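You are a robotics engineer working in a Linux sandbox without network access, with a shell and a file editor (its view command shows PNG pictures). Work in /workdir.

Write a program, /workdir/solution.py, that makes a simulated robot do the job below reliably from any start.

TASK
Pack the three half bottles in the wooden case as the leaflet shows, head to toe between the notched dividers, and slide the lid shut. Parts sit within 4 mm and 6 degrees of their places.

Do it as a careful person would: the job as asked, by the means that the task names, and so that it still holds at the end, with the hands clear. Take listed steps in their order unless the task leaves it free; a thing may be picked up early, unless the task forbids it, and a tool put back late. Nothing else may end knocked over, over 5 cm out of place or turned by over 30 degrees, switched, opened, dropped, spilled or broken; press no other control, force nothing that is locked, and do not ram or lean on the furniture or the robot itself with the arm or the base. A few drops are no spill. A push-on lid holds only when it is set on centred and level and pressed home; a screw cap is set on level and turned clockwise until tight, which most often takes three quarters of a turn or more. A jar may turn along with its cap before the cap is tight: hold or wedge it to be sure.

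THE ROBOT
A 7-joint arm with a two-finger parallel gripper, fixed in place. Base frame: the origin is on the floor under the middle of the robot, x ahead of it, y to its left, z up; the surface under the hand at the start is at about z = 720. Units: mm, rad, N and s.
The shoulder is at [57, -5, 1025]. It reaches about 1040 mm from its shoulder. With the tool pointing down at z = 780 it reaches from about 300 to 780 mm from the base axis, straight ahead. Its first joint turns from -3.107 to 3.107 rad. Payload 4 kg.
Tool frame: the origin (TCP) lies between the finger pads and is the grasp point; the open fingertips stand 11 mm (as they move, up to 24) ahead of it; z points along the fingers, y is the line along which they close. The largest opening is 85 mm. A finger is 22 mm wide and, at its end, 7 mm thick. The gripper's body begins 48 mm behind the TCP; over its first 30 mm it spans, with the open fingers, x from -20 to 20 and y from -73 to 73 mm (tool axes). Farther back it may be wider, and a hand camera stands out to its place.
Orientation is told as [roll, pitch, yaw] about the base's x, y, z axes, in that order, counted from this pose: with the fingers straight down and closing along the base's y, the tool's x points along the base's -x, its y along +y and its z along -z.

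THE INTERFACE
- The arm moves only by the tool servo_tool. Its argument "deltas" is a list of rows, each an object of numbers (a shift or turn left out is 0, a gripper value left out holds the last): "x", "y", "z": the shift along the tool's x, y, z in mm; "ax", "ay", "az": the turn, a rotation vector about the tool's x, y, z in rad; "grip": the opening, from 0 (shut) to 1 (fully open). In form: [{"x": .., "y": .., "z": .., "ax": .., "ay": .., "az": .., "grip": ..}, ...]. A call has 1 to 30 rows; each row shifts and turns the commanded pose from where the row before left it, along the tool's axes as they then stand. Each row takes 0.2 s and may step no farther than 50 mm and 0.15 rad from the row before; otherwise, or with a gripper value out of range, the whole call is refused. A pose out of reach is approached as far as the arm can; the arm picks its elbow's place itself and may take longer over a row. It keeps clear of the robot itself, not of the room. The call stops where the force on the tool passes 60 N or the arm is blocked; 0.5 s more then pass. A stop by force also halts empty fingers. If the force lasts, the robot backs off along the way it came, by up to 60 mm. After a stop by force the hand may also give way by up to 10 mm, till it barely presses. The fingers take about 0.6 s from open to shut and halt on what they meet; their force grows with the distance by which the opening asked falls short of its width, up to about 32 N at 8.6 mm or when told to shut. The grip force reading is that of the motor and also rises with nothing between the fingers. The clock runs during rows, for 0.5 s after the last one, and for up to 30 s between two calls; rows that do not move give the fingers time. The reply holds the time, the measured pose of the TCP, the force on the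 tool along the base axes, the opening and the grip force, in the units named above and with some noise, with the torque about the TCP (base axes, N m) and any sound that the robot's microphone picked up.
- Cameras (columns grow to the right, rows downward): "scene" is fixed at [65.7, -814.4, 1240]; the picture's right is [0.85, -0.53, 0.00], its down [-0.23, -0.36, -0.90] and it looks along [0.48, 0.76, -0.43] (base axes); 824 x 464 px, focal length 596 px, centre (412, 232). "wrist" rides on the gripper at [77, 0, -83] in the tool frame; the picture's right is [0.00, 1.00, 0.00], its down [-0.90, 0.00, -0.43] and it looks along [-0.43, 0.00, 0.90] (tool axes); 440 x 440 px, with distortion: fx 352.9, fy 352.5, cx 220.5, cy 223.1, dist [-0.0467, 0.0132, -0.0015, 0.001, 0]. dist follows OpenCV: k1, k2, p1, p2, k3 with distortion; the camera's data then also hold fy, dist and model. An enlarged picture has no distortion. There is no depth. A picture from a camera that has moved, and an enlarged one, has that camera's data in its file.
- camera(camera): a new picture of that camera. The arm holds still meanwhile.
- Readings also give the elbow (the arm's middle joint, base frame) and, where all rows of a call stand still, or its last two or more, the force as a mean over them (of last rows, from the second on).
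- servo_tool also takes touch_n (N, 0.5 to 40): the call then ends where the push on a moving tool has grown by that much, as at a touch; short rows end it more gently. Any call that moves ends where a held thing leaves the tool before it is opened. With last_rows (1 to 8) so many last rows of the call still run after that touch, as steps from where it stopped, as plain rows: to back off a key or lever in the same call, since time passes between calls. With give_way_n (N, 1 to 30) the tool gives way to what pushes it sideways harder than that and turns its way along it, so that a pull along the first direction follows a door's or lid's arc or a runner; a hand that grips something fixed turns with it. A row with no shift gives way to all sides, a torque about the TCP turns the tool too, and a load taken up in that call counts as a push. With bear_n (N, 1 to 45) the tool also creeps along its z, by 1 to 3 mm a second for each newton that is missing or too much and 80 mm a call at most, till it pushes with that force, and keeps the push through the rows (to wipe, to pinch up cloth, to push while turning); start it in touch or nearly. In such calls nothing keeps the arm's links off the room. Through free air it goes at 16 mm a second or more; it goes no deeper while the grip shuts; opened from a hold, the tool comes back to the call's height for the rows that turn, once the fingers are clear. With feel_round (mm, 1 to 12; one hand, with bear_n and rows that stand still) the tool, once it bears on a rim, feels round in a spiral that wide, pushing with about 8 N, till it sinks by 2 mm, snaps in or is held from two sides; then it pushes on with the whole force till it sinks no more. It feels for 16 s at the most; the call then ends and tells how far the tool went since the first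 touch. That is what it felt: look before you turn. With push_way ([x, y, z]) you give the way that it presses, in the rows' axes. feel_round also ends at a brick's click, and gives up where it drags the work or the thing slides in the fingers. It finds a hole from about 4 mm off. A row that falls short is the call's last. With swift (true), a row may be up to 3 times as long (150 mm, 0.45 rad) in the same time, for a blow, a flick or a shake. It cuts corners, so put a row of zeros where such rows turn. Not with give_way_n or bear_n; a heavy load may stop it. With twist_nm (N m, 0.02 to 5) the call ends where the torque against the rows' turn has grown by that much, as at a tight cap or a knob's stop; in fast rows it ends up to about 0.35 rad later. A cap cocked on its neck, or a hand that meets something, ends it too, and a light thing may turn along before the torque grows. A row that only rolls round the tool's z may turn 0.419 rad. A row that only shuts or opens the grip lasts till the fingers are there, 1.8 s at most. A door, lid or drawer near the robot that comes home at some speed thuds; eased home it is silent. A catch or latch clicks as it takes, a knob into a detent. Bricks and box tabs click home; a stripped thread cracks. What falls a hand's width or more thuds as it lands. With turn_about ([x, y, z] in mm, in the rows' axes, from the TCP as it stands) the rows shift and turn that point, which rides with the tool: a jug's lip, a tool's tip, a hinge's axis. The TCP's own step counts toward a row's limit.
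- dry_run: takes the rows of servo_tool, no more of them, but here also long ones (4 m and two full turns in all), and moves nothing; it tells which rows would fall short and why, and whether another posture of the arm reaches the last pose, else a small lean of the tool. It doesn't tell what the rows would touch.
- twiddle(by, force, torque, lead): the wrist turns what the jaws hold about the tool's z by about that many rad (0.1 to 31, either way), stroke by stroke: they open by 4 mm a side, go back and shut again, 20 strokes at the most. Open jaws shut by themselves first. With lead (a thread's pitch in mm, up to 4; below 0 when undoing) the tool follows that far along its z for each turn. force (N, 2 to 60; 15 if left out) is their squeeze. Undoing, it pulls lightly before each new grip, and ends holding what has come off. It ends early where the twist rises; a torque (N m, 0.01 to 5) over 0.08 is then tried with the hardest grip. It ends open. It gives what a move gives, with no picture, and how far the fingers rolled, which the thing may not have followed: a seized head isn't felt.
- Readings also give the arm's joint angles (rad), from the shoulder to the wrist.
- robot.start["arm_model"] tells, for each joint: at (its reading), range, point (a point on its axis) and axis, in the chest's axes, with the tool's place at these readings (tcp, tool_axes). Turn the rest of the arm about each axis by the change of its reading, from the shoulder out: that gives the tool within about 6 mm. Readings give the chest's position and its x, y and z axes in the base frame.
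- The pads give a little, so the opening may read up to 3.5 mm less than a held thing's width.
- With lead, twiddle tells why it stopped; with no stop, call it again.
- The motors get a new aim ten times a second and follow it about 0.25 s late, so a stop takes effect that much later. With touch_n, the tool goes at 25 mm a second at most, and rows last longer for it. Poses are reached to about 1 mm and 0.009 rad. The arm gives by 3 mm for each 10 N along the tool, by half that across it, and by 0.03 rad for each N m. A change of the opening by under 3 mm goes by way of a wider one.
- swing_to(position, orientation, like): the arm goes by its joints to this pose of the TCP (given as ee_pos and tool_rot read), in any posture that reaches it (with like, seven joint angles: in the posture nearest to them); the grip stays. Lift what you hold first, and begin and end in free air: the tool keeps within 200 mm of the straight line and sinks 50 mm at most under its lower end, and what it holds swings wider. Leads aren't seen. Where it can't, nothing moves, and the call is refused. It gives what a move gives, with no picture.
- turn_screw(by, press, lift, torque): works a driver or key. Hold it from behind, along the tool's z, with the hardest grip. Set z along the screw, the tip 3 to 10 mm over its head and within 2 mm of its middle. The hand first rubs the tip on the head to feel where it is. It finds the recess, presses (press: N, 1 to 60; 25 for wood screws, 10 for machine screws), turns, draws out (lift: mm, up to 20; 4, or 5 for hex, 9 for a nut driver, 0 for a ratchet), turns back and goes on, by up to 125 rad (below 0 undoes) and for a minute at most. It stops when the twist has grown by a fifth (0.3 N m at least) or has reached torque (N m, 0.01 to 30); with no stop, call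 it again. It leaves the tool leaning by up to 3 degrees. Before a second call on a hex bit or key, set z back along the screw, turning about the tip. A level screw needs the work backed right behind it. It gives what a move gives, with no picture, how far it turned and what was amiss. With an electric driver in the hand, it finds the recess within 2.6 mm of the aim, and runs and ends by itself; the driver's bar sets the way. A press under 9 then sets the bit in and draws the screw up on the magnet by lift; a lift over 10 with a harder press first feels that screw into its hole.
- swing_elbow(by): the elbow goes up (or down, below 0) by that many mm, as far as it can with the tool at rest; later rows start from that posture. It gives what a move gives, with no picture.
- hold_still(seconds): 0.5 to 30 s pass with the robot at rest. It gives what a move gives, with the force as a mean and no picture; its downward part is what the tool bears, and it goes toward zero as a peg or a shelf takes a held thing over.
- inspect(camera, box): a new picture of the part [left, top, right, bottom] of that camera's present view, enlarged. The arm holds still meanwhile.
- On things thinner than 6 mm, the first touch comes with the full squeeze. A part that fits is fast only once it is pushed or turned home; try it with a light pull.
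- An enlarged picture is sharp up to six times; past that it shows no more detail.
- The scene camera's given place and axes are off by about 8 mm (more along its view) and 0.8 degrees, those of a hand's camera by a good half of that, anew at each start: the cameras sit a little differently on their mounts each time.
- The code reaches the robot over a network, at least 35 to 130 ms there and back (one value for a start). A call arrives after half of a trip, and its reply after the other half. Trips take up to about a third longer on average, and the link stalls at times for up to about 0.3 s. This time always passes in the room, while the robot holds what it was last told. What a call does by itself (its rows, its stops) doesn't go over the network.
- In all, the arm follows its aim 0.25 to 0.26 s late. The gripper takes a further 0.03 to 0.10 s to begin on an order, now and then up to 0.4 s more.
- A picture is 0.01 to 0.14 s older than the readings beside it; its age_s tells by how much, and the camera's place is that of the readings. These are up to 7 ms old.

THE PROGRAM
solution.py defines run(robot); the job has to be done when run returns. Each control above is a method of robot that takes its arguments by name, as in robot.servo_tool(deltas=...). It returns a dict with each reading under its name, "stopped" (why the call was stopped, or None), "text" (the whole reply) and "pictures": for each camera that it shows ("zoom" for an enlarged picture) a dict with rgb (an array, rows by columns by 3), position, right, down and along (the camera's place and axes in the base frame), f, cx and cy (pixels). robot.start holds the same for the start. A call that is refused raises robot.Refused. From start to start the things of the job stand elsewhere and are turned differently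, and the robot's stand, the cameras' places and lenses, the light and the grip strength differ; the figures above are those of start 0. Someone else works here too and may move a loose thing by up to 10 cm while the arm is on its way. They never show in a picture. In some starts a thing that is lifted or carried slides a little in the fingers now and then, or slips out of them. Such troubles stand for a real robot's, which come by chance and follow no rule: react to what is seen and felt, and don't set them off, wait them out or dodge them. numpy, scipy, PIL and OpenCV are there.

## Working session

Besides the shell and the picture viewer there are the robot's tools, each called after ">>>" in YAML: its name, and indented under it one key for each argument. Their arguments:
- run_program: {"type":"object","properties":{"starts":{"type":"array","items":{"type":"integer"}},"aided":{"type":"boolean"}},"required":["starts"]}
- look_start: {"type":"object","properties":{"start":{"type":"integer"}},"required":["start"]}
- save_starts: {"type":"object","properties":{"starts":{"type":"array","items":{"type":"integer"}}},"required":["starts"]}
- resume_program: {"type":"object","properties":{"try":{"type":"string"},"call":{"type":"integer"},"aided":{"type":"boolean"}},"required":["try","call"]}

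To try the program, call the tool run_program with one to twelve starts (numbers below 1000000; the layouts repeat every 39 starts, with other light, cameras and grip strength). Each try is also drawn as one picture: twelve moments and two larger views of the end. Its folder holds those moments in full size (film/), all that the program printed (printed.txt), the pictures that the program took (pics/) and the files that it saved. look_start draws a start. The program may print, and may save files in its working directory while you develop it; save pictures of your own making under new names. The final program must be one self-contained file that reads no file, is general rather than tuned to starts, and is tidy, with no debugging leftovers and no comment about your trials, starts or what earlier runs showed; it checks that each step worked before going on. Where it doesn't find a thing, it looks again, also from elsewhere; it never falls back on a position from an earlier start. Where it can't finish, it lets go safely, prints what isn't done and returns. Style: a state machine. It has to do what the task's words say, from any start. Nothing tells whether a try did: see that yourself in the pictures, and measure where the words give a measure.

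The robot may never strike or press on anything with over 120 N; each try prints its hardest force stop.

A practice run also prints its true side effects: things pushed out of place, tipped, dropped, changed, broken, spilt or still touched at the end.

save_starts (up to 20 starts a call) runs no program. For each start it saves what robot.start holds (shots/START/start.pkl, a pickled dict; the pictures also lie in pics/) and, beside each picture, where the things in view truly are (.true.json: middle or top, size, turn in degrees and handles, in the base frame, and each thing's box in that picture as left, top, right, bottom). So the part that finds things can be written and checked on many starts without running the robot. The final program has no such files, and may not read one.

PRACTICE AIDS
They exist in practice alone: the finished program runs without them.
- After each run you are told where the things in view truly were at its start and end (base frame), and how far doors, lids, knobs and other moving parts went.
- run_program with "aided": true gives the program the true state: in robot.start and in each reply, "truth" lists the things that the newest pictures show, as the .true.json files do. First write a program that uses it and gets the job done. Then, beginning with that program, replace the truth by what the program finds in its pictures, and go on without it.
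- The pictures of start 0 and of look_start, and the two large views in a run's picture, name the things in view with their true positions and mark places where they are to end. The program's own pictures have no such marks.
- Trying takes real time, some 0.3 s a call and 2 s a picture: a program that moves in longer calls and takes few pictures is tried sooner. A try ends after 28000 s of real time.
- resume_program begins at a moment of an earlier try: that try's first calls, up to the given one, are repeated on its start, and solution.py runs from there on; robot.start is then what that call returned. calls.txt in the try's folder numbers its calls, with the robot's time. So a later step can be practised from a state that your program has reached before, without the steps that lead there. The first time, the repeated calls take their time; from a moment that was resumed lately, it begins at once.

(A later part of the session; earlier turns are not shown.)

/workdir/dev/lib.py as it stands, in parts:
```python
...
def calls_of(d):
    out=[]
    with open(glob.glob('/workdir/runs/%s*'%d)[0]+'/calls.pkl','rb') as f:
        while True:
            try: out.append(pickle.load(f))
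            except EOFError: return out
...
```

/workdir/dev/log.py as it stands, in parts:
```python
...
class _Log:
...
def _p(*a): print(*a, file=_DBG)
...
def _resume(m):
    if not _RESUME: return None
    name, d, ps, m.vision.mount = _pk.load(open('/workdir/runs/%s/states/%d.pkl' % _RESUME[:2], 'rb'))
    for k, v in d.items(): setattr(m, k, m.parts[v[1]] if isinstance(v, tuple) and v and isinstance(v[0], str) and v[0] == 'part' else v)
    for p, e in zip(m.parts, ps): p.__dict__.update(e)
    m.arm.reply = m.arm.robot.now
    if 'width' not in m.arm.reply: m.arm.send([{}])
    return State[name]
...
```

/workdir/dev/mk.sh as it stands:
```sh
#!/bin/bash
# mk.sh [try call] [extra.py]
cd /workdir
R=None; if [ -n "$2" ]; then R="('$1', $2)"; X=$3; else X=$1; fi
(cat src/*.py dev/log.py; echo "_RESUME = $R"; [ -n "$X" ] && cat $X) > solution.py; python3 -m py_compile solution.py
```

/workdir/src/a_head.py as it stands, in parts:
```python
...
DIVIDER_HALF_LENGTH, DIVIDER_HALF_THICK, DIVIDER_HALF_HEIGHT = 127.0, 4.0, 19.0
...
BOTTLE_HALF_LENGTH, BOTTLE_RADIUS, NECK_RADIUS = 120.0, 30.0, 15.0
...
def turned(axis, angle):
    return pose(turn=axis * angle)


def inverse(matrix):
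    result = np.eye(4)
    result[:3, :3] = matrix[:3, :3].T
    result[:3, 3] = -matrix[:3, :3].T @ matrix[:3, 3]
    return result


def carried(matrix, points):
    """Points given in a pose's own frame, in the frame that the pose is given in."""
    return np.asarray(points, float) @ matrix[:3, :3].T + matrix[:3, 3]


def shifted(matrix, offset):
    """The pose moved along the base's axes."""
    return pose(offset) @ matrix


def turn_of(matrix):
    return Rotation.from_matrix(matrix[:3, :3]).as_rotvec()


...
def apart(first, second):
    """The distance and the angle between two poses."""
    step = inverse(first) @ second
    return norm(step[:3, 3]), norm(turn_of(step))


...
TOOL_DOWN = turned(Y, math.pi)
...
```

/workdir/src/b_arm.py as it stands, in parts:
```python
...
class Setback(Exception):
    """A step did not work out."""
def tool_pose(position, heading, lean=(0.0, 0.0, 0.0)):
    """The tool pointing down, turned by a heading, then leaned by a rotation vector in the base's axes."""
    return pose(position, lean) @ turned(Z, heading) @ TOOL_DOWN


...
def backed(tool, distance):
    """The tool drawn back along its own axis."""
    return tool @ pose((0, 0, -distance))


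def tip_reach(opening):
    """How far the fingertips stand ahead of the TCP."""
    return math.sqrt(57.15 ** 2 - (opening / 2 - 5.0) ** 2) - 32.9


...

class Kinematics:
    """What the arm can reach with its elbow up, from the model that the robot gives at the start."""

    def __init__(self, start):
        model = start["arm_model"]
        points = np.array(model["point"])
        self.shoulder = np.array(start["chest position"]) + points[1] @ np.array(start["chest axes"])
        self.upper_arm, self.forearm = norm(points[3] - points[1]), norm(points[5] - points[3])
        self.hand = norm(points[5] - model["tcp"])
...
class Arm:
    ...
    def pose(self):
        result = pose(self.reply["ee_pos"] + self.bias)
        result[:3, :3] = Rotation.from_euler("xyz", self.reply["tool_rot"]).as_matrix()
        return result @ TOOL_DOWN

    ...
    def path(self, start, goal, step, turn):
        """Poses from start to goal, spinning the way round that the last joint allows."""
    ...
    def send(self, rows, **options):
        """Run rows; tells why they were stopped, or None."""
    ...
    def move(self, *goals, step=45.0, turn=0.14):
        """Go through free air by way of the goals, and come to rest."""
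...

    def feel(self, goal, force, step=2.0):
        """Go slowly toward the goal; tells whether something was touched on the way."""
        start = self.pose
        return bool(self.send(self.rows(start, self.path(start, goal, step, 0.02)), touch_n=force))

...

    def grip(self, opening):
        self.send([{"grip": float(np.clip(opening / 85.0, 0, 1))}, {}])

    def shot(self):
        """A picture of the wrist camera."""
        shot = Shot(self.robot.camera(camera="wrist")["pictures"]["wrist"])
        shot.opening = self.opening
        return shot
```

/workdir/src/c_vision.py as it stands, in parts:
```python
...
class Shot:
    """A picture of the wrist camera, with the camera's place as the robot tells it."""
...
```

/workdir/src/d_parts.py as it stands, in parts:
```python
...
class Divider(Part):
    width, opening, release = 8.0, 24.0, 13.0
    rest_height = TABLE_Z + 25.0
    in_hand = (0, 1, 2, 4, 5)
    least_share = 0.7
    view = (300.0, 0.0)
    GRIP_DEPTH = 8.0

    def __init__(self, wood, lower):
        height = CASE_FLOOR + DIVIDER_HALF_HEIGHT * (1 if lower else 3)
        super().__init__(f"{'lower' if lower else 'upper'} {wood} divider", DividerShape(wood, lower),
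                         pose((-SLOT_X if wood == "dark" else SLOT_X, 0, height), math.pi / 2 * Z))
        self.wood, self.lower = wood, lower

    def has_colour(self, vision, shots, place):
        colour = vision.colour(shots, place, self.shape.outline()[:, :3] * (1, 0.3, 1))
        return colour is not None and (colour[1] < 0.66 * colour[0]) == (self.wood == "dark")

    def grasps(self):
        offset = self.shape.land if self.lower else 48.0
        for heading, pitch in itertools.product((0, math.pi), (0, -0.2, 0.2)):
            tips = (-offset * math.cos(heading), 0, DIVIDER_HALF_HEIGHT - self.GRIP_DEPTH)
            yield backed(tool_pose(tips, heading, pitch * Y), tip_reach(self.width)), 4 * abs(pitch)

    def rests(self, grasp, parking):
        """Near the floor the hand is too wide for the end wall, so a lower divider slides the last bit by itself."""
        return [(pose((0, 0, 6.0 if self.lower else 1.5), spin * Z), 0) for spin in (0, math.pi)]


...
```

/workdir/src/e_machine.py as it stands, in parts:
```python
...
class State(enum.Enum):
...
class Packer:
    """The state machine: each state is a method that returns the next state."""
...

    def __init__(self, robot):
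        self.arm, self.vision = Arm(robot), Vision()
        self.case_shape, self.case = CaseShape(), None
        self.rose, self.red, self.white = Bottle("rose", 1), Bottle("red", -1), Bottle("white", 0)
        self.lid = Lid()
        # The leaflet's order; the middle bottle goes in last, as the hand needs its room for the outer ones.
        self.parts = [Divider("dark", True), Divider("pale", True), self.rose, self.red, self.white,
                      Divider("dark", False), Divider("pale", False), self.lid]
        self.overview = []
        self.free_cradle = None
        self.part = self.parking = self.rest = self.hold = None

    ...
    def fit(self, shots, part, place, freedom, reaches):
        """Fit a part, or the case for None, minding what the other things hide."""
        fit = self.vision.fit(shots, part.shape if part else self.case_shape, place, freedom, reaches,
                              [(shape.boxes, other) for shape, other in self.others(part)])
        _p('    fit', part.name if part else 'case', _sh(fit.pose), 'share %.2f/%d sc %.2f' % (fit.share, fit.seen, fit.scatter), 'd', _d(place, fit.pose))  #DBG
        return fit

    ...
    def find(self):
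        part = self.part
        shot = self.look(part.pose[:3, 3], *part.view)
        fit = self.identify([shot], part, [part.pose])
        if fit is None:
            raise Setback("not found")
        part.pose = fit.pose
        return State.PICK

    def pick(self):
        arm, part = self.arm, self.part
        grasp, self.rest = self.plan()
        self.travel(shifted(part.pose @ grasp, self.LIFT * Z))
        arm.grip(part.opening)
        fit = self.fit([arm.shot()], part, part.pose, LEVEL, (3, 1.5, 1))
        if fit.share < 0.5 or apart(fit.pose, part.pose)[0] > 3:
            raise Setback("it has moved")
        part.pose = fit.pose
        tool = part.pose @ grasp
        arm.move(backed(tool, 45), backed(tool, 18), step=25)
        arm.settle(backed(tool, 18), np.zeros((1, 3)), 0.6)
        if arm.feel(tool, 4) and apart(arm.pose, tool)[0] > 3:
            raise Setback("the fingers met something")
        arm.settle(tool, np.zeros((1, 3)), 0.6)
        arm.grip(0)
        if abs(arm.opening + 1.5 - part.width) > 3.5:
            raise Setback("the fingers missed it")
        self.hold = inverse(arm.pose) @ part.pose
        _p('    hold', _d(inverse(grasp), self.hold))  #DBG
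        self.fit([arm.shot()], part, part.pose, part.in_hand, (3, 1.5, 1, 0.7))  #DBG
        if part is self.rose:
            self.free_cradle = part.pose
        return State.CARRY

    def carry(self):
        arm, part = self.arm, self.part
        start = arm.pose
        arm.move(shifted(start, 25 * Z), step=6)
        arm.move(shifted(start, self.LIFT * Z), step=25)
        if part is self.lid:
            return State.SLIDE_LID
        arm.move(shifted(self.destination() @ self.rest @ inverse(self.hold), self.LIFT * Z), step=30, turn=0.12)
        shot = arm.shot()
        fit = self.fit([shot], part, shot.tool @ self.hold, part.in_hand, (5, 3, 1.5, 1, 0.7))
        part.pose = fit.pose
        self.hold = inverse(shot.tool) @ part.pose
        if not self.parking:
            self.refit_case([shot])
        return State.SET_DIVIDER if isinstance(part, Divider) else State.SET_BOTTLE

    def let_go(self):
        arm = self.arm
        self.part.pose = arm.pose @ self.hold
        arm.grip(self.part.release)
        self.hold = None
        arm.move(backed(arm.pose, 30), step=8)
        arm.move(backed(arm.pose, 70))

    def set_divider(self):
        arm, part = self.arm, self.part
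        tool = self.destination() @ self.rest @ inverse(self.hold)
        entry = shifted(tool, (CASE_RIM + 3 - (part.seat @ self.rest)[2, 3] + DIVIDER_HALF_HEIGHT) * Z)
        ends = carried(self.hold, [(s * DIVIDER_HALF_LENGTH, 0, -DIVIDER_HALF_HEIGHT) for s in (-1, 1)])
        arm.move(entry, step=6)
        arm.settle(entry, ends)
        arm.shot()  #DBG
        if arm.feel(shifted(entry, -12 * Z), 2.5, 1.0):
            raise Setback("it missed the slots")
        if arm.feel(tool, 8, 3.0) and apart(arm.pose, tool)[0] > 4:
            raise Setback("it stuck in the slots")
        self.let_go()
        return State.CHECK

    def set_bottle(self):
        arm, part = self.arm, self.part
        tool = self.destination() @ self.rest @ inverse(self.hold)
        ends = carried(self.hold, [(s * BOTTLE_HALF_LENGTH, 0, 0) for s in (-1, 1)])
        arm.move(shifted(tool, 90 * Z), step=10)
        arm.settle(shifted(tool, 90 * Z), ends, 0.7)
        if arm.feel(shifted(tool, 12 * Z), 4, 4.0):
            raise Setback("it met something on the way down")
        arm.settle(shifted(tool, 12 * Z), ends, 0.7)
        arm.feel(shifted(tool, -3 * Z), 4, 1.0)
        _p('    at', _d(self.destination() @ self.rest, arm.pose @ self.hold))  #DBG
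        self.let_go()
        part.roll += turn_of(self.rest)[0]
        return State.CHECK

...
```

```bash
cd /workdir; cat $(ls -d runs/* | tail -1)/dbg.txt | cut -c1-210 | head -120
```

```text
      send 32 t 94.8 [630.8 179.2 894.7] [0.0, -0.002, 3.109] F [0.9, 0.2, -1.2] T [0.01, -0.03, -0.02] w 8.2 21.6 q [ 0.2  0.8 -0.1  1.1  0.1  1.2 -0.4] 
x 0.3 {}
[[   0.7   -0.9   -1.2    0.     0.     0.   248.   815.  -113.  1114.    87.  1218.  -389. ]
 [   0.7   -0.8   -1.2    0.     0.     0.   248.   815.  -113.  1115.    87.  1218.  -389. ]
 [   0.7   -0.8   -1.2    0.     0.     0.   248.   815.  -113.  1115.    87.  1218.  -389. ]
 [   0.7   -1.9   -2.     0.     0.     0.   250.   815.  -113.  1110.    87.  1222.  -391. ]
 [   0.7   -1.8   -1.9    0.     0.     0.   250.   817.  -113.  1110.    87.  1222.  -391. ]
 [   0.6   -1.7   -0.8    0.     0.     0.   250.   817.  -113.  1112.    87.  1220.  -391. ]
 [   1.8   -1.5   -0.8    0.     0.     0.   236.   820.  -141.  1107.   110.  1222.  -403. ]
 [   1.6   -1.6   -0.9    0.     0.     0.   236.   820.  -141.  1107.   110.  1222.  -403. ]
 [   1.6   -1.6   -0.8    0.     0.     0.   236.   820.  -141.  1107.   110.  1222.  -403. ]
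 [   1.6   -1.6   -0.8    0.     0.     0.   236.   820.  -141.  1107.   110.  1222.  -403. ]]
x -0.3 {}
[[   1.6   -1.6   -0.8    0.     0.     0.   236.   820.  -141.  1107.   110.  1222.  -403. ]
 [   1.6   -1.6   -0.8    0.     0.     0.   236.   820.  -141.  1107.   110.  1222.  -403. ]
 [   0.6   -1.8   -1.3    0.     0.     0.   237.   819.  -141.  1112.   108.  1222.  -403. ]
 [  -0.4   -2.1   -1.2    0.     0.     0.   237.   817.  -141.  1115.   108.  1220.  -405. ]
 [  -0.3   -2.1   -1.1    0.     0.     0.   237.   817.  -141.  1115.   108.  1220.  -405. ]
 [  -0.3   -2.1   -1.1    0.     0.     0.   237.   817.  -141.  1115.   108.  1220.  -405. ]
 [  -0.3   -2.1   -1.1    0.     0.     0.   237.   817.  -141.  1115.   108.  1220.  -405. ]
 [  -0.3   -2.1   -1.1    0.     0.     0.   237.   817.  -141.  1115.   108.  1220.  -405. ]
 [  -1.1   -2.5   -1.3    0.     0.     0.   239.   815.  -141.  1119.   108.  1216.  -407. ]
 [  -1.1   -2.5   -1.1    0.     0.     0.   239.   815.  -141.  1119.   108.  1216.  -407. ]]
y 0.3 {}
[[  -1.1   -2.5   -1.1    0.     0.     0.   237.   815.  -141.  1119.   108.  1216.  -407. ]
 [  -1.1   -2.5   -1.2    0.     0.     0.   237.   815.  -141.  1119.   108.  1216.  -407. ]
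 [  -1.1   -2.5   -1.1    0.     0.     0.   239.   815.  -141.  1119.   108.  1216.  -407. ]
 [  -0.5   -1.1   -1.1    0.     0.     0.   236.   815.  -141.  1117.   108.  1216.  -403. ]
 [  -0.6   -1.1   -1.1    0.     0.     0.   236.   815.  -141.  1117.   108.  1216.  -403. ]
 [  -0.9    0.    -1.2    0.     0.     0.   234.   813.  -141.  1121.   108.  1215.  -403. ]
 [  -0.9   -0.1   -1.1    0.     0.     0.   234.   813.  -141.  1121.   108.  1215.  -403. ]
 [  -0.2    1.    -1.3    0.     0.     0.   232.   815.  -141.  1121.   108.  1216.  -400. ]]
az 0.002 {}
[[  -0.2    0.8   -1.3    0.     0.     0.   232.   815.  -141.  1119.   108.  1216.  -400. ]
 [  -0.2    1.1   -2.     0.     0.     0.   232.   813.  -141.  1119.   108.  1218.  -400. ]
 [  -0.3    1.2   -1.9    0.     0.     0.   232.   813.  -141.  1119.   108.  1218.  -400. ]
 [   0.3   -0.    -1.9    0.     0.     0.   234.   815.  -141.  1115.   108.  1220.  -401. ]
 [  -0.2    1.2   -1.8    0.     0.     0.   232.   813.  -141.  1119.   108.  1218.  -400. ]
 [  -0.3    1.1   -0.6    0.    -0.     9.   234.   815.  -138.  1121.   106.  1215.  -408. ]
 [  -1.2    0.6   -0.6    0.    -0.     9.   234.   812.  -138.  1124.   106.  1213.  -410. ]
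 [  -0.9   -0.2   -0.4    0.    -0.     9.   236.   815.  -138.  1121.   106.  1215.  -410. ]]
az -0.002 {}
[[  -0.9   -0.2   -0.6    0.    -0.     9.   236.   813.  -138.  1121.   106.  1215.  -410. ]
 [  -0.9   -0.2   -0.5    0.    -0.     9.   236.   813.  -138.  1121.   106.  1215.  -410. ]
 [  -0.9   -0.2   -0.5    0.    -0.     9.   236.   813.  -138.  1121.   106.  1215.  -410. ]
 [  -0.6   -0.1   -1.6    0.     0.     0.   234.   813.  -141.  1121.   108.  1216.  -403. ]
 [  -0.7   -0.1   -1.5    0.     0.     0.   236.   813.  -141.  1121.   108.  1216.  -403. ]
 [  -1.9    0.5   -1.6    0.     2.     0.   234.   810.  -141.  1127.   108.  1213.  -403. ]
 [  -0.8   -0.2   -1.2    0.     0.     0.   236.   813.  -140.  1121.   108.  1216.  -403. ]
 [  -0.7   -0.2   -1.5    0.     0.     0.   236.   813.  -140.  1121.   108.  1216.  -403. ]]
z 0.4 {}
[[  -1.4    0.1   -0.8    0.     2.     0.   234.   812.  -140.  1126.   108.  1213.  -403. ]
 [  -1.9    1.    -1.7    0.     2.     0.   232.   810.  -141.  1127.   108.  1213.  -401. ]
 [  -0.3    0.5   -0.2    0.     0.     0.   234.   815.  -140.  1122.   108.  1213.  -401. ]
 [  -1.5    0.     0.3    0.     0.     0.   234.   813.  -140.  1127.   108.  1210.  -403. ]
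 [  -1.5    0.     0.4    0.     0.     0.   234.   813.  -140.  1127.   108.  1210.  -403. ]
 [  -1.5    0.1    1.9    0.     0.     0.   234.   815.  -140.  1129.   108.  1206.  -403. ]
 [  -1.     1.3    1.8    0.     0.     0.   232.   815.  -140.  1129.   108.  1206.  -400. ]
 [  -1.     1.3    1.9    0.     0.     0.   232.   815.  -140.  1129.   108.  1206.  -400. ]]
[-1.   1.3  1.9  0.   0.   0. ]
[-1.   1.3  1.8  0.   0.   0. ]
[-1.   1.3  1.8  0.   0.   0. ]
time: 149.5
ee_pos: [629.9, 176.9, 892.9]
tool_rot: [0.0, -0.002, 3.109]
wrist_force: [0.2, -0.1, -0.1]
mean force: [0.07, 0.05, -0.25]
torque: [0.01, 0.0, -0.01]
width: 8.2
grip_force: 21.5
joint angles: [0.232, 0.815, -0.14, 1.129, 0.108, 1.206, -0.4]
elbow: [358.5, 65.5, 1315.1]
chest position: [0.2, 0.0, 1024.8]
chest axes: [[1.0, 0.0, 0.0], [0.0, 1.0, 0.0], [0.0, 0.0, 1.0]]
```

```bash
cd /workdir; cat > dev/e4.py <<'E'
def run(robot):
    robot=_Log(robot); m=Packer(robot); _resume(m); a=m.arm
    a.send([{},{}])
    T0=a.pose
    def go(key,d,n,**k):
        out=[]
        for i in range(n):
            a.reply=robot.servo_tool(deltas=[{key:d}],**k)
            D=inverse(T0)@a.pose
            out.append(np.r_[a.reply['time'],D[:3,3],1000*turn_of(D),1000*np.array(a.reply['joint angles'])])
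        _p(key,d,k); _p(np.array(out).round(1))
    go('x',0.3,8,give_way_n=20); go('y',-0.3,6,give_way_n=20); go('az',0.002,6,give_way_n=20); go('z',1,6,give_way_n=20)
    _p(a.reply['text'])
    go('z',-1,6,give_way_n=1.5)
    go('x',0.3,6,touch_n=10)
E
dev/mk.sh 009_start15 31 dev/e4.py
```

```text
(no output)
```

>>> resume_program:
  try: "009_start15"
  call: 31
  aided: true

```text
start 15: the program ran to its end; ended at 124 s after 39 calls; force stops 0; side effects: case wide is still touched; picture: runs/011_start15/film.png
truly, at the start (base frame, mm): wooden case middle [597.0, 101.0, 769.0], turned -92.0 degrees; wide notched divider middle [460.0, 400.0, 745.0], turned -90.0 degrees; wide notched divider middle [500.0, 400.0, 745.0], turned -90.0 degrees; narrow notched divider middle [460.0, -200.0, 745.0], turned -90.0 degrees; narrow notched divider middle [500.0, -200.0, 745.0], turned -90.0 degrees; red wine half bottle middle [734.0, 400.0, 763.0], turned 180.0 degrees; white wine half bottle middle [660.0, 400.0, 763.0], turned 0.0 degrees; rose wine half bottle middle [586.0, 400.0, 763.0], turned 180.0 degrees; sliding lid middle [667.0, -214.0, 757.0], turned -90.0 degrees
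truly, at the end (base frame, mm): wooden case middle [597.0, 101.0, 769.0], turned -92.0 degrees; wide notched divider middle [605.0, 182.0, 860.0], turned -2.0 degrees; wide notched divider middle [500.0, 400.0, 745.0], turned -90.0 degrees; narrow notched divider middle [460.0, -200.0, 745.0], turned -90.0 degrees; narrow notched divider middle [500.0, -200.0, 745.0], turned -90.0 degrees; red wine half bottle middle [734.0, 400.0, 763.0], turned 180.0 degrees; white wine half bottle middle [660.0, 400.0, 763.0], turned 0.0 degrees; rose wine half bottle middle [586.0, 400.0, 763.0], turned 180.0 degrees; sliding lid middle [667.0, -214.0, 757.0], turned -90.0 degrees; leaflet middle [936.0, 244.0, 853.0], turned -91.0 degrees
```

```bash
cd /workdir; cat $(ls -d runs/* | tail -1)/dbg.txt | cut -c1-210 | head -120
```

```text
      send 32 t 94.7 [630.8 179.1 894.8] [0.0, -0.002, 3.108] F [0.0, 0.5, -0.3] T [0.04, 0.0, -0.04] w 7.9 21.6 q [ 0.2  0.8 -0.1  1.1  0.1  1.2 -0.4] 
x 0.3 {'give_way_n': 20}
[[  95.5   -0.1    0.     0.1    0.     0.     0.   246.   815.  -113.  1119.    87.  1215.  -389. ]
 [  96.3   -0.1    0.     0.1    0.     0.     0.   246.   815.  -113.  1119.    87.  1215.  -389. ]
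 [  97.    -0.1    0.     0.1    0.     0.     0.   246.   815.  -113.  1119.    87.  1215.  -389. ]
 [  97.8    1.1    0.2    0.1    0.     0.     0.   246.   817.  -113.  1115.    87.  1216.  -387. ]
 [  98.6    1.     0.1   -0.     0.     0.     0.   246.   817.  -113.  1115.    87.  1216.  -387. ]
 [  99.3    1.     0.1   -0.     0.     0.     0.   246.   817.  -113.  1115.    87.  1216.  -387. ]
 [ 100.1    1.7   -0.2   -0.1    0.     0.     0.   246.   819.  -113.  1110.    87.  1220.  -387. ]
 [ 100.8    1.8    0.    -0.6    0.     0.     0.   246.   819.  -113.  1110.    87.  1220.  -387. ]]
y -0.3 {'give_way_n': 20}
[[ 101.6    1.8    0.    -0.6    0.     0.     0.   246.   819.  -113.  1110.    87.  1220.  -387. ]
 [ 102.4    2.2   -1.2   -0.5    0.     0.     0.   248.   820.  -113.  1107.    87.  1222.  -389. ]
 [ 103.1    2.1   -1.    -0.4    0.     0.     0.   248.   820.  -113.  1107.    87.  1222.  -389. ]
 [ 103.9    2.2   -1.    -0.5    0.     0.     0.   248.   820.  -113.  1107.    87.  1222.  -389. ]
 [ 104.7    2.4   -2.1   -0.5    0.     0.     0.   250.   822.  -113.  1103.    87.  1223.  -389. ]
 [ 105.4    2.3   -1.9   -0.4    0.     0.     0.   250.   822.  -113.  1103.    87.  1222.  -389. ]]
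az 0.002 {'give_way_n': 20}
[[ 106.2    2.3   -1.9   -0.4    0.     0.     0.   250.   822.  -113.  1103.    87.  1222.  -389. ]
 [ 107.     2.3   -1.9   -0.4    0.     0.     0.   250.   822.  -113.  1103.    87.  1222.  -389. ]
 [ 107.7    2.3   -1.9   -0.4    0.     0.     0.   250.   822.  -113.  1103.    87.  1222.  -389. ]
 [ 108.5    2.3   -1.9   -0.4    0.     0.     0.   250.   822.  -113.  1103.    87.  1222.  -389. ]
 [ 109.2    2.3   -1.9   -0.4    0.     0.     0.   250.   822.  -113.  1103.    87.  1222.  -389. ]
 [ 110.     2.3   -2.    -0.3    0.     0.     8.   250.   822.  -112.  1105.    86.  1222.  -398. ]]
z 1 {'give_way_n': 20}
[[ 110.8    2.5   -1.9    0.8    0.     0.     8.   250.   822.  -112.  1107.    86.  1220.  -398. ]
 [ 111.5    2.5   -1.9    2.2    0.     0.     8.   250.   824.  -112.  1108.    87.  1216.  -398. ]
 [ 112.3    2.5   -1.9    2.2    0.     0.     8.   250.   824.  -112.  1108.    87.  1216.  -398. ]
 [ 113.1    2.3   -1.8    2.9    0.     0.     8.   250.   824.  -112.  1110.    87.  1213.  -398. ]
 [ 113.8    2.3   -1.9    4.3    0.     0.     8.   250.   826.  -112.  1112.    87.  1211.  -398. ]
 [ 114.6    2.4   -1.8    5.7    0.     0.     8.   250.   826.  -110.  1114.    87.  1208.  -398. ]]
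time: 114.6
ee_pos: [633.3, 179.8, 889.1]
tool_rot: [0.0, -0.002, 3.1]
wrist_force: [0.2, -0.7, -0.3]
torque: [0.02, -0.05, -0.03]
width: 7.9
grip_force: 22.5
joint angles: [0.25, 0.826, -0.11, 1.114, 0.087, 1.208, -0.398]
elbow: [359.9, 70.5, 1311.2]
joints allow a turn about the tool's z of: [3.142, -3.84]
chest position: [0.2, 0.0, 1024.8]
chest axes: [[1.0, 0.0, 0.0], [0.0, 1.0, 0.0], [0.0, 0.0, 1.0]]
z -1 {'give_way_n': 1.5}
[[ 115.3    2.2   -1.8    4.7    0.     0.     8.   250.   826.  -110.  1114.    87.  1210.  -398. ]
 [ 116.1    2.3   -2.2    3.3    0.     0.     8.   250.   824.  -110.  1110.    87.  1211.  -398. ]
 [ 116.9    2.5   -1.8    2.4    0.     0.     8.   250.   824.  -110.  1108.    86.  1215.  -398. ]
 [ 117.6    2.4   -2.     1.5    0.     0.     8.   250.   822.  -110.  1107.    86.  1218.  -398. ]
 [ 118.4    2.7   -2.1    0.3    0.     0.     8.   250.   822.  -110.  1105.    86.  1220.  -398. ]
 [ 119.2    2.5   -2.    -0.4    0.     0.     8.   250.   822.  -110.  1103.    86.  1223.  -396. ]]
x 0.3 {'touch_n': 10}
[[ 119.9    2.5   -2.    -0.4    0.     0.     8.   250.   822.  -110.  1103.    86.  1223.  -396. ]
 [ 120.7    2.5   -2.    -0.4    0.     0.     8.   250.   822.  -110.  1103.    86.  1223.  -396. ]
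 [ 121.5    2.5   -2.    -0.4    0.     0.     8.   250.   822.  -110.  1103.    86.  1223.  -396. ]
 [ 122.2    3.6   -1.5   -1.4    0.     0.     8.   250.   822.  -110.  1098.    86.  1227.  -396. ]
 [ 123.     3.9   -2.9   -1.1    0.     0.     8.   251.   824.  -110.  1094.    86.  1229.  -396. ]
 [ 123.8    3.9   -2.8   -0.2    0.     0.     8.   251.   826.  -110.  1096.    86.  1225.  -396. ]]
```

```bash
cd /workdir; python3 - <<'E'
exec(open('/workdir/dev/lib.py').read())
last=None
for n,tag,k,rec,i in calls_of('009'):
    if 'tool_rot' in rec and n!='camera': last=rec
    for c,p in rec['pics'].items():
        if n=='camera':
            s=Shot(p); R=(s.tool@inverse(TOOL_DOWN))[:3,:3]
            print(i,last['tool_rot'],Rotation.from_matrix(R).as_euler('xyz').round(4),np.degrees(Rotation.from_matrix(R).as_euler('xyz')).round(2),(s.tool[:3,3]-last['ee_pos']).round(2),list(rec.keys())[:6] if i==44 else '')
E
```

```text
2 [0.002, 0.347, -3.14] [ 0.0015  0.347  -3.1393] [   0.09   19.88 -179.87] [-0.08  0.57  0.08] 
4 [-0.002, 0.351, 3.14] [-0.003   0.3509  3.1407] [ -0.17  20.1  179.95] [ 0.22  0.69 -0.19] 
6 [-0.003, 0.351, 3.14] [-0.0032  0.3509  3.1404] [ -0.18  20.1  179.93] [-0.18  0.72  0.11] 
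8 [-0.152, 0.004, 1.571] [-0.1512  0.0031  1.5718] [-8.66  0.18 90.05] [-0.03  0.96 -0.18] 
10 [0.0, 0.297, -3.14] [-0.0014  0.2968 -3.1397] [  -0.08   17.   -179.89] [-0.08  0.63 -0.07] 
12 [0.002, 0.747, 3.138] [0.0012 0.7462 3.1395] [  0.07  42.76 179.88] [ 0.11  0.6  -0.14] 
14 [-0.003, 0.305, -3.14] [-0.0038  0.305  -3.139 ] [  -0.22   17.48 -179.85] [-0.13  0.59  0.12] 
16 [0.152, 0.001, -1.573] [ 0.1513  0.002  -1.5724] [  8.67   0.11 -90.09] [-0.07  0.64  0.1 ] 
18 [-0.002, -0.001, -3.138] [-0.0023 -0.002  -3.1377] [  -0.13   -0.12 -179.78] [-0.27  0.8   0.16] 
21 [0.002, 0.004, 1.574] [0.0015 0.0022 1.5754] [ 0.08  0.12 90.27] [-0.18  0.72  0.13] 
27 [0.0, 0.0, 1.574] [ 0.0007 -0.0006  1.5756] [ 0.04 -0.03 90.27] [-0.12  0.65 -0.05] 
31 [0.001, 0.003, 3.112] [0.002  0.0038 3.1124] [  0.12   0.22 178.33] [-0.56  0.57  0.11] 
41 [-0.002, -0.002, 3.112] [-0.0017 -0.0028  3.1124] [ -0.1   -0.16 178.33] [-0.2   0.7   0.42] 
44 [-0.002, 0.012, 3.11] [-0.0031  0.0116  3.111 ] [ -0.18   0.66 178.24] [-0.19  0.48  0.01] ['stopped', 'text', 'taken', 'truth', 'pics']
```

```bash
cd /workdir
python3 - <<'E'
s=open('/workdir/src/b_arm.py').read()
i=s.index('    def feel('); j=s.index('    def grip(')
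s=s[:i]+'''    def feel(self, goal, force, step=2.0, give_way=25.0):
        """Go slowly and straight toward the goal's place; tells whether something was touched on the way."""
        start = self.pose
        way = shifted(start, goal[:3, 3] - start[:3, 3])
        rows = self.rows(start, self.path(start, way, step, 1.0))
        return bool(self.send(rows, touch_n=force, give_way_n=give_way))

    def settle(self, goal, point=(0.0, 0.0, 0.0)):
        """Bring a point that rides with the tool to where the goal has it, as near as the arm's steps allow."""
        for attempt in range(6):
            start = self.pose
            turn = self.TURN_STEP * np.fix(turn_of(goal @ inverse(start)) / self.TURN_STEP * 1.7).clip(-1e9, 1e9)
            turn = whole_steps(turn_of(goal @ inverse(start)), self.TURN_STEP) * (attempt < 4)
            aim = pose(turn=turn) @ start
            aim[:3, 3] = start[:3, 3]
            shift = whole_steps(carried(goal, point) - carried(aim, point), self.SHIFT_STEP)
            _p('      settle', attempt, (carried(goal, point) - carried(start, point)).round(2), (1000 * turn_of(goal @ inverse(start))).round(1))  #DBG
            if not (turn.any() or shift.any()):
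                return
            self.send(self.rows(start, self.path(start, shifted(aim, shift), 10, 0.05)), give_way_n=25)

'''+s[j:]
s=s.replace("            turn = self.TURN_STEP * np.fix(turn_of(goal @ inverse(start)) / self.TURN_STEP * 1.7).clip(-1e9, 1e9)\n","")
s=s.replace('''    def __init__(self, robot):
        self.robot = robot
        self.reply''','''    SHIFT_STEP, TURN_STEP = 1.0, math.radians(0.5)

    def __init__(self, robot):
        self.robot = robot
        self.reply''')
s=s.replace('''class Kinematics:''','''def whole_steps(values, step):
    """Values rounded to whole steps, rather down than up."""
    return step * np.sign(values) * np.floor(np.abs(values) / step + 0.4)


class Kinematics:''')
open('/workdir/src/b_arm.py','w').write(s)
s=open('/workdir/src/d_parts.py').read()
s=s.replace("    GRIP_DEPTH = 8.0\n","    GRIP_DEPTH = 13.0\n")
s=s.replace('''        offset = self.shape.land if self.lower else 48.0
        for heading, pitch in itertools.product((0, math.pi), (0, -0.2, 0.2)):
            tips = (-offset * math.cos(heading), 0, DIVIDER_HALF_HEIGHT - self.GRIP_DEPTH)
            yield backed(tool_pose(tips, heading, pitch * Y), tip_reach(self.width)), 4 * abs(pitch)
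''','''        """On a land between two notches, pitched so that the camera sees the divider's end."""
        for spin, pitch in itertools.product((0, math.pi), (0.25, 0.35)):
            tips = (self.shape.land, 0, DIVIDER_HALF_HEIGHT - self.GRIP_DEPTH)
            yield turned(Z, spin) @ backed(tool_pose(tips, math.pi, -pitch * Y), tip_reach(self.width)), pitch
''')
s=s.replace("[(pose((0, 0, 6.0 if self.lower else 1.5), spin * Z), 0) for spin in (0, math.pi)]","[(pose((0, 0, height), spin * Z), height / 5) for spin in (0, math.pi) for height in range(0, 16, 2)]")
open('/workdir/src/d_parts.py','w').write(s)
s=open('/workdir/src/e_machine.py').read()
s=s.replace("arm.settle(backed(tool, 18), np.zeros((1, 3)), 0.6)","arm.settle(backed(tool, 18))").replace("arm.settle(tool, np.zeros((1, 3)), 0.6)","arm.settle(tool)")
s=s.replace('''        part.pose = fit.pose
        self.hold = inverse(shot.tool) @ part.pose
        if not''','''        part.pose = fit.pose if isinstance(part, Bottle) else shot.tool @ self.hold
        self.hold = inverse(shot.tool) @ part.pose
        if not''')
s=s.replace('''        if part is self.lid:
            return State.SLIDE_LID
''','''        shot = arm.shot(); self.fit([shot], part, shot.tool @ self.hold, part.in_hand, (5, 3, 1.5, 1, 0.7))  #DBG
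        if part is self.lid:
            return State.SLIDE_LID
''')
i=s.index("        ends = carried(self.hold, [(s * DIV"); j=s.index("        self.let_go()\n        return State.CHECK")
s=s[:i]+'''        arm.move(shifted(entry, 4 * Z), step=8)
        arm.settle(entry, carried(self.hold, -DIVIDER_HALF_HEIGHT * Z))
        arm.shot()  #DBG
        if arm.feel(shifted(arm.pose, -12 * Z), 2.5, 1.0, 1.5):
            raise Setback("it missed the slots")
        for k in range(3): arm.feel(shifted(arm.pose, -10 * Z), 4, 2.0, 1.5)  #DBG
        if arm.feel(shifted(arm.pose, (tool[2, 3] - arm.pose[2, 3]) * Z), 4, 2.0, 1.5) and apart(arm.pose, tool)[0] > 4:
            raise Setback("it stuck in the slots")
        arm.shot()  #DBG
'''+s[j:]
s=s.replace("        ends = carried(self.hold, [(s * BOTTLE_HALF_LENGTH, 0, 0) for s in (-1, 1)])\n","").replace(", ends, 0.7)",", self.hold[:3, 3])")
open('/workdir/src/e_machine.py','w').write(s)
E
cat > dev/dl.sh <<'E'
#!/bin/bash
# dl.sh [run-prefix] : compact debug log
d=$(ls -d /workdir/runs/$1* | tail -1)
sed -n '/== CHOOSE\|== FIND\|== PICK\|== CARRY\|== SET\|== SLIDE\|== CHECK/,$p' $d/dbg.txt | sed -e 's/ q \[[^]]*\]//' -e 's/^ *//' -e 's/stopped in row \([0-9]*\): the force.*/TOUCH \1/' -e 's/  */ /g' -e 's/tilt \[0\. 0\.\] //' | grep -v "^picture\|== CHOOSE" | cut -c1-170
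E
chmod +x dev/dl.sh; dev/mk.sh 009_start15 18
```

```text
(no output)
```

>>> resume_program:
  try: "009_start15"
  call: 18
  aided: true

```text
start 15: the program ran to its end; ended at 205 s after 86 calls; force stops 0; side effects: case rose is still touched; picture: runs/012_start15/film.png
truly, at the start (base frame, mm): wooden case middle [597.0, 101.0, 769.0], turned -92.0 degrees; wide notched divider middle [460.0, 400.0, 745.0], turned -90.0 degrees; wide notched divider middle [500.0, 400.0, 745.0], turned -90.0 degrees; narrow notched divider middle [460.0, -200.0, 745.0], turned -90.0 degrees; narrow notched divider middle [500.0, -200.0, 745.0], turned -90.0 degrees; red wine half bottle middle [734.0, 400.0, 763.0], turned 180.0 degrees; white wine half bottle middle [660.0, 400.0, 763.0], turned 0.0 degrees; rose wine half bottle middle [586.0, 400.0, 763.0], turned 180.0 degrees; sliding lid middle [667.0, -214.0, 757.0], turned -90.0 degrees
truly, at the end (base frame, mm): wooden case middle [597.0, 102.0, 769.0], turned -92.0 degrees; wide notched divider middle [600.0, 183.0, 745.0], turned 178.0 degrees; wide notched divider middle [500.0, 400.0, 745.0], turned -90.0 degrees; narrow notched divider middle [595.0, 22.0, 745.0], turned 178.0 degrees; narrow notched divider middle [500.0, -200.0, 745.0], turned -90.0 degrees; red wine half bottle middle [734.0, 400.0, 763.0], turned 180.0 degrees; white wine half bottle middle [660.0, 400.0, 763.0], turned 0.0 degrees; rose wine half bottle middle [671.0, 102.0, 876.0], turned 178.0 degrees; sliding lid middle [667.0, -214.0, 757.0], turned -90.0 degrees; leaflet middle [936.0, 244.0, 853.0], turned -91.0 degrees
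carry, rose bottle: the case is not where it was
```

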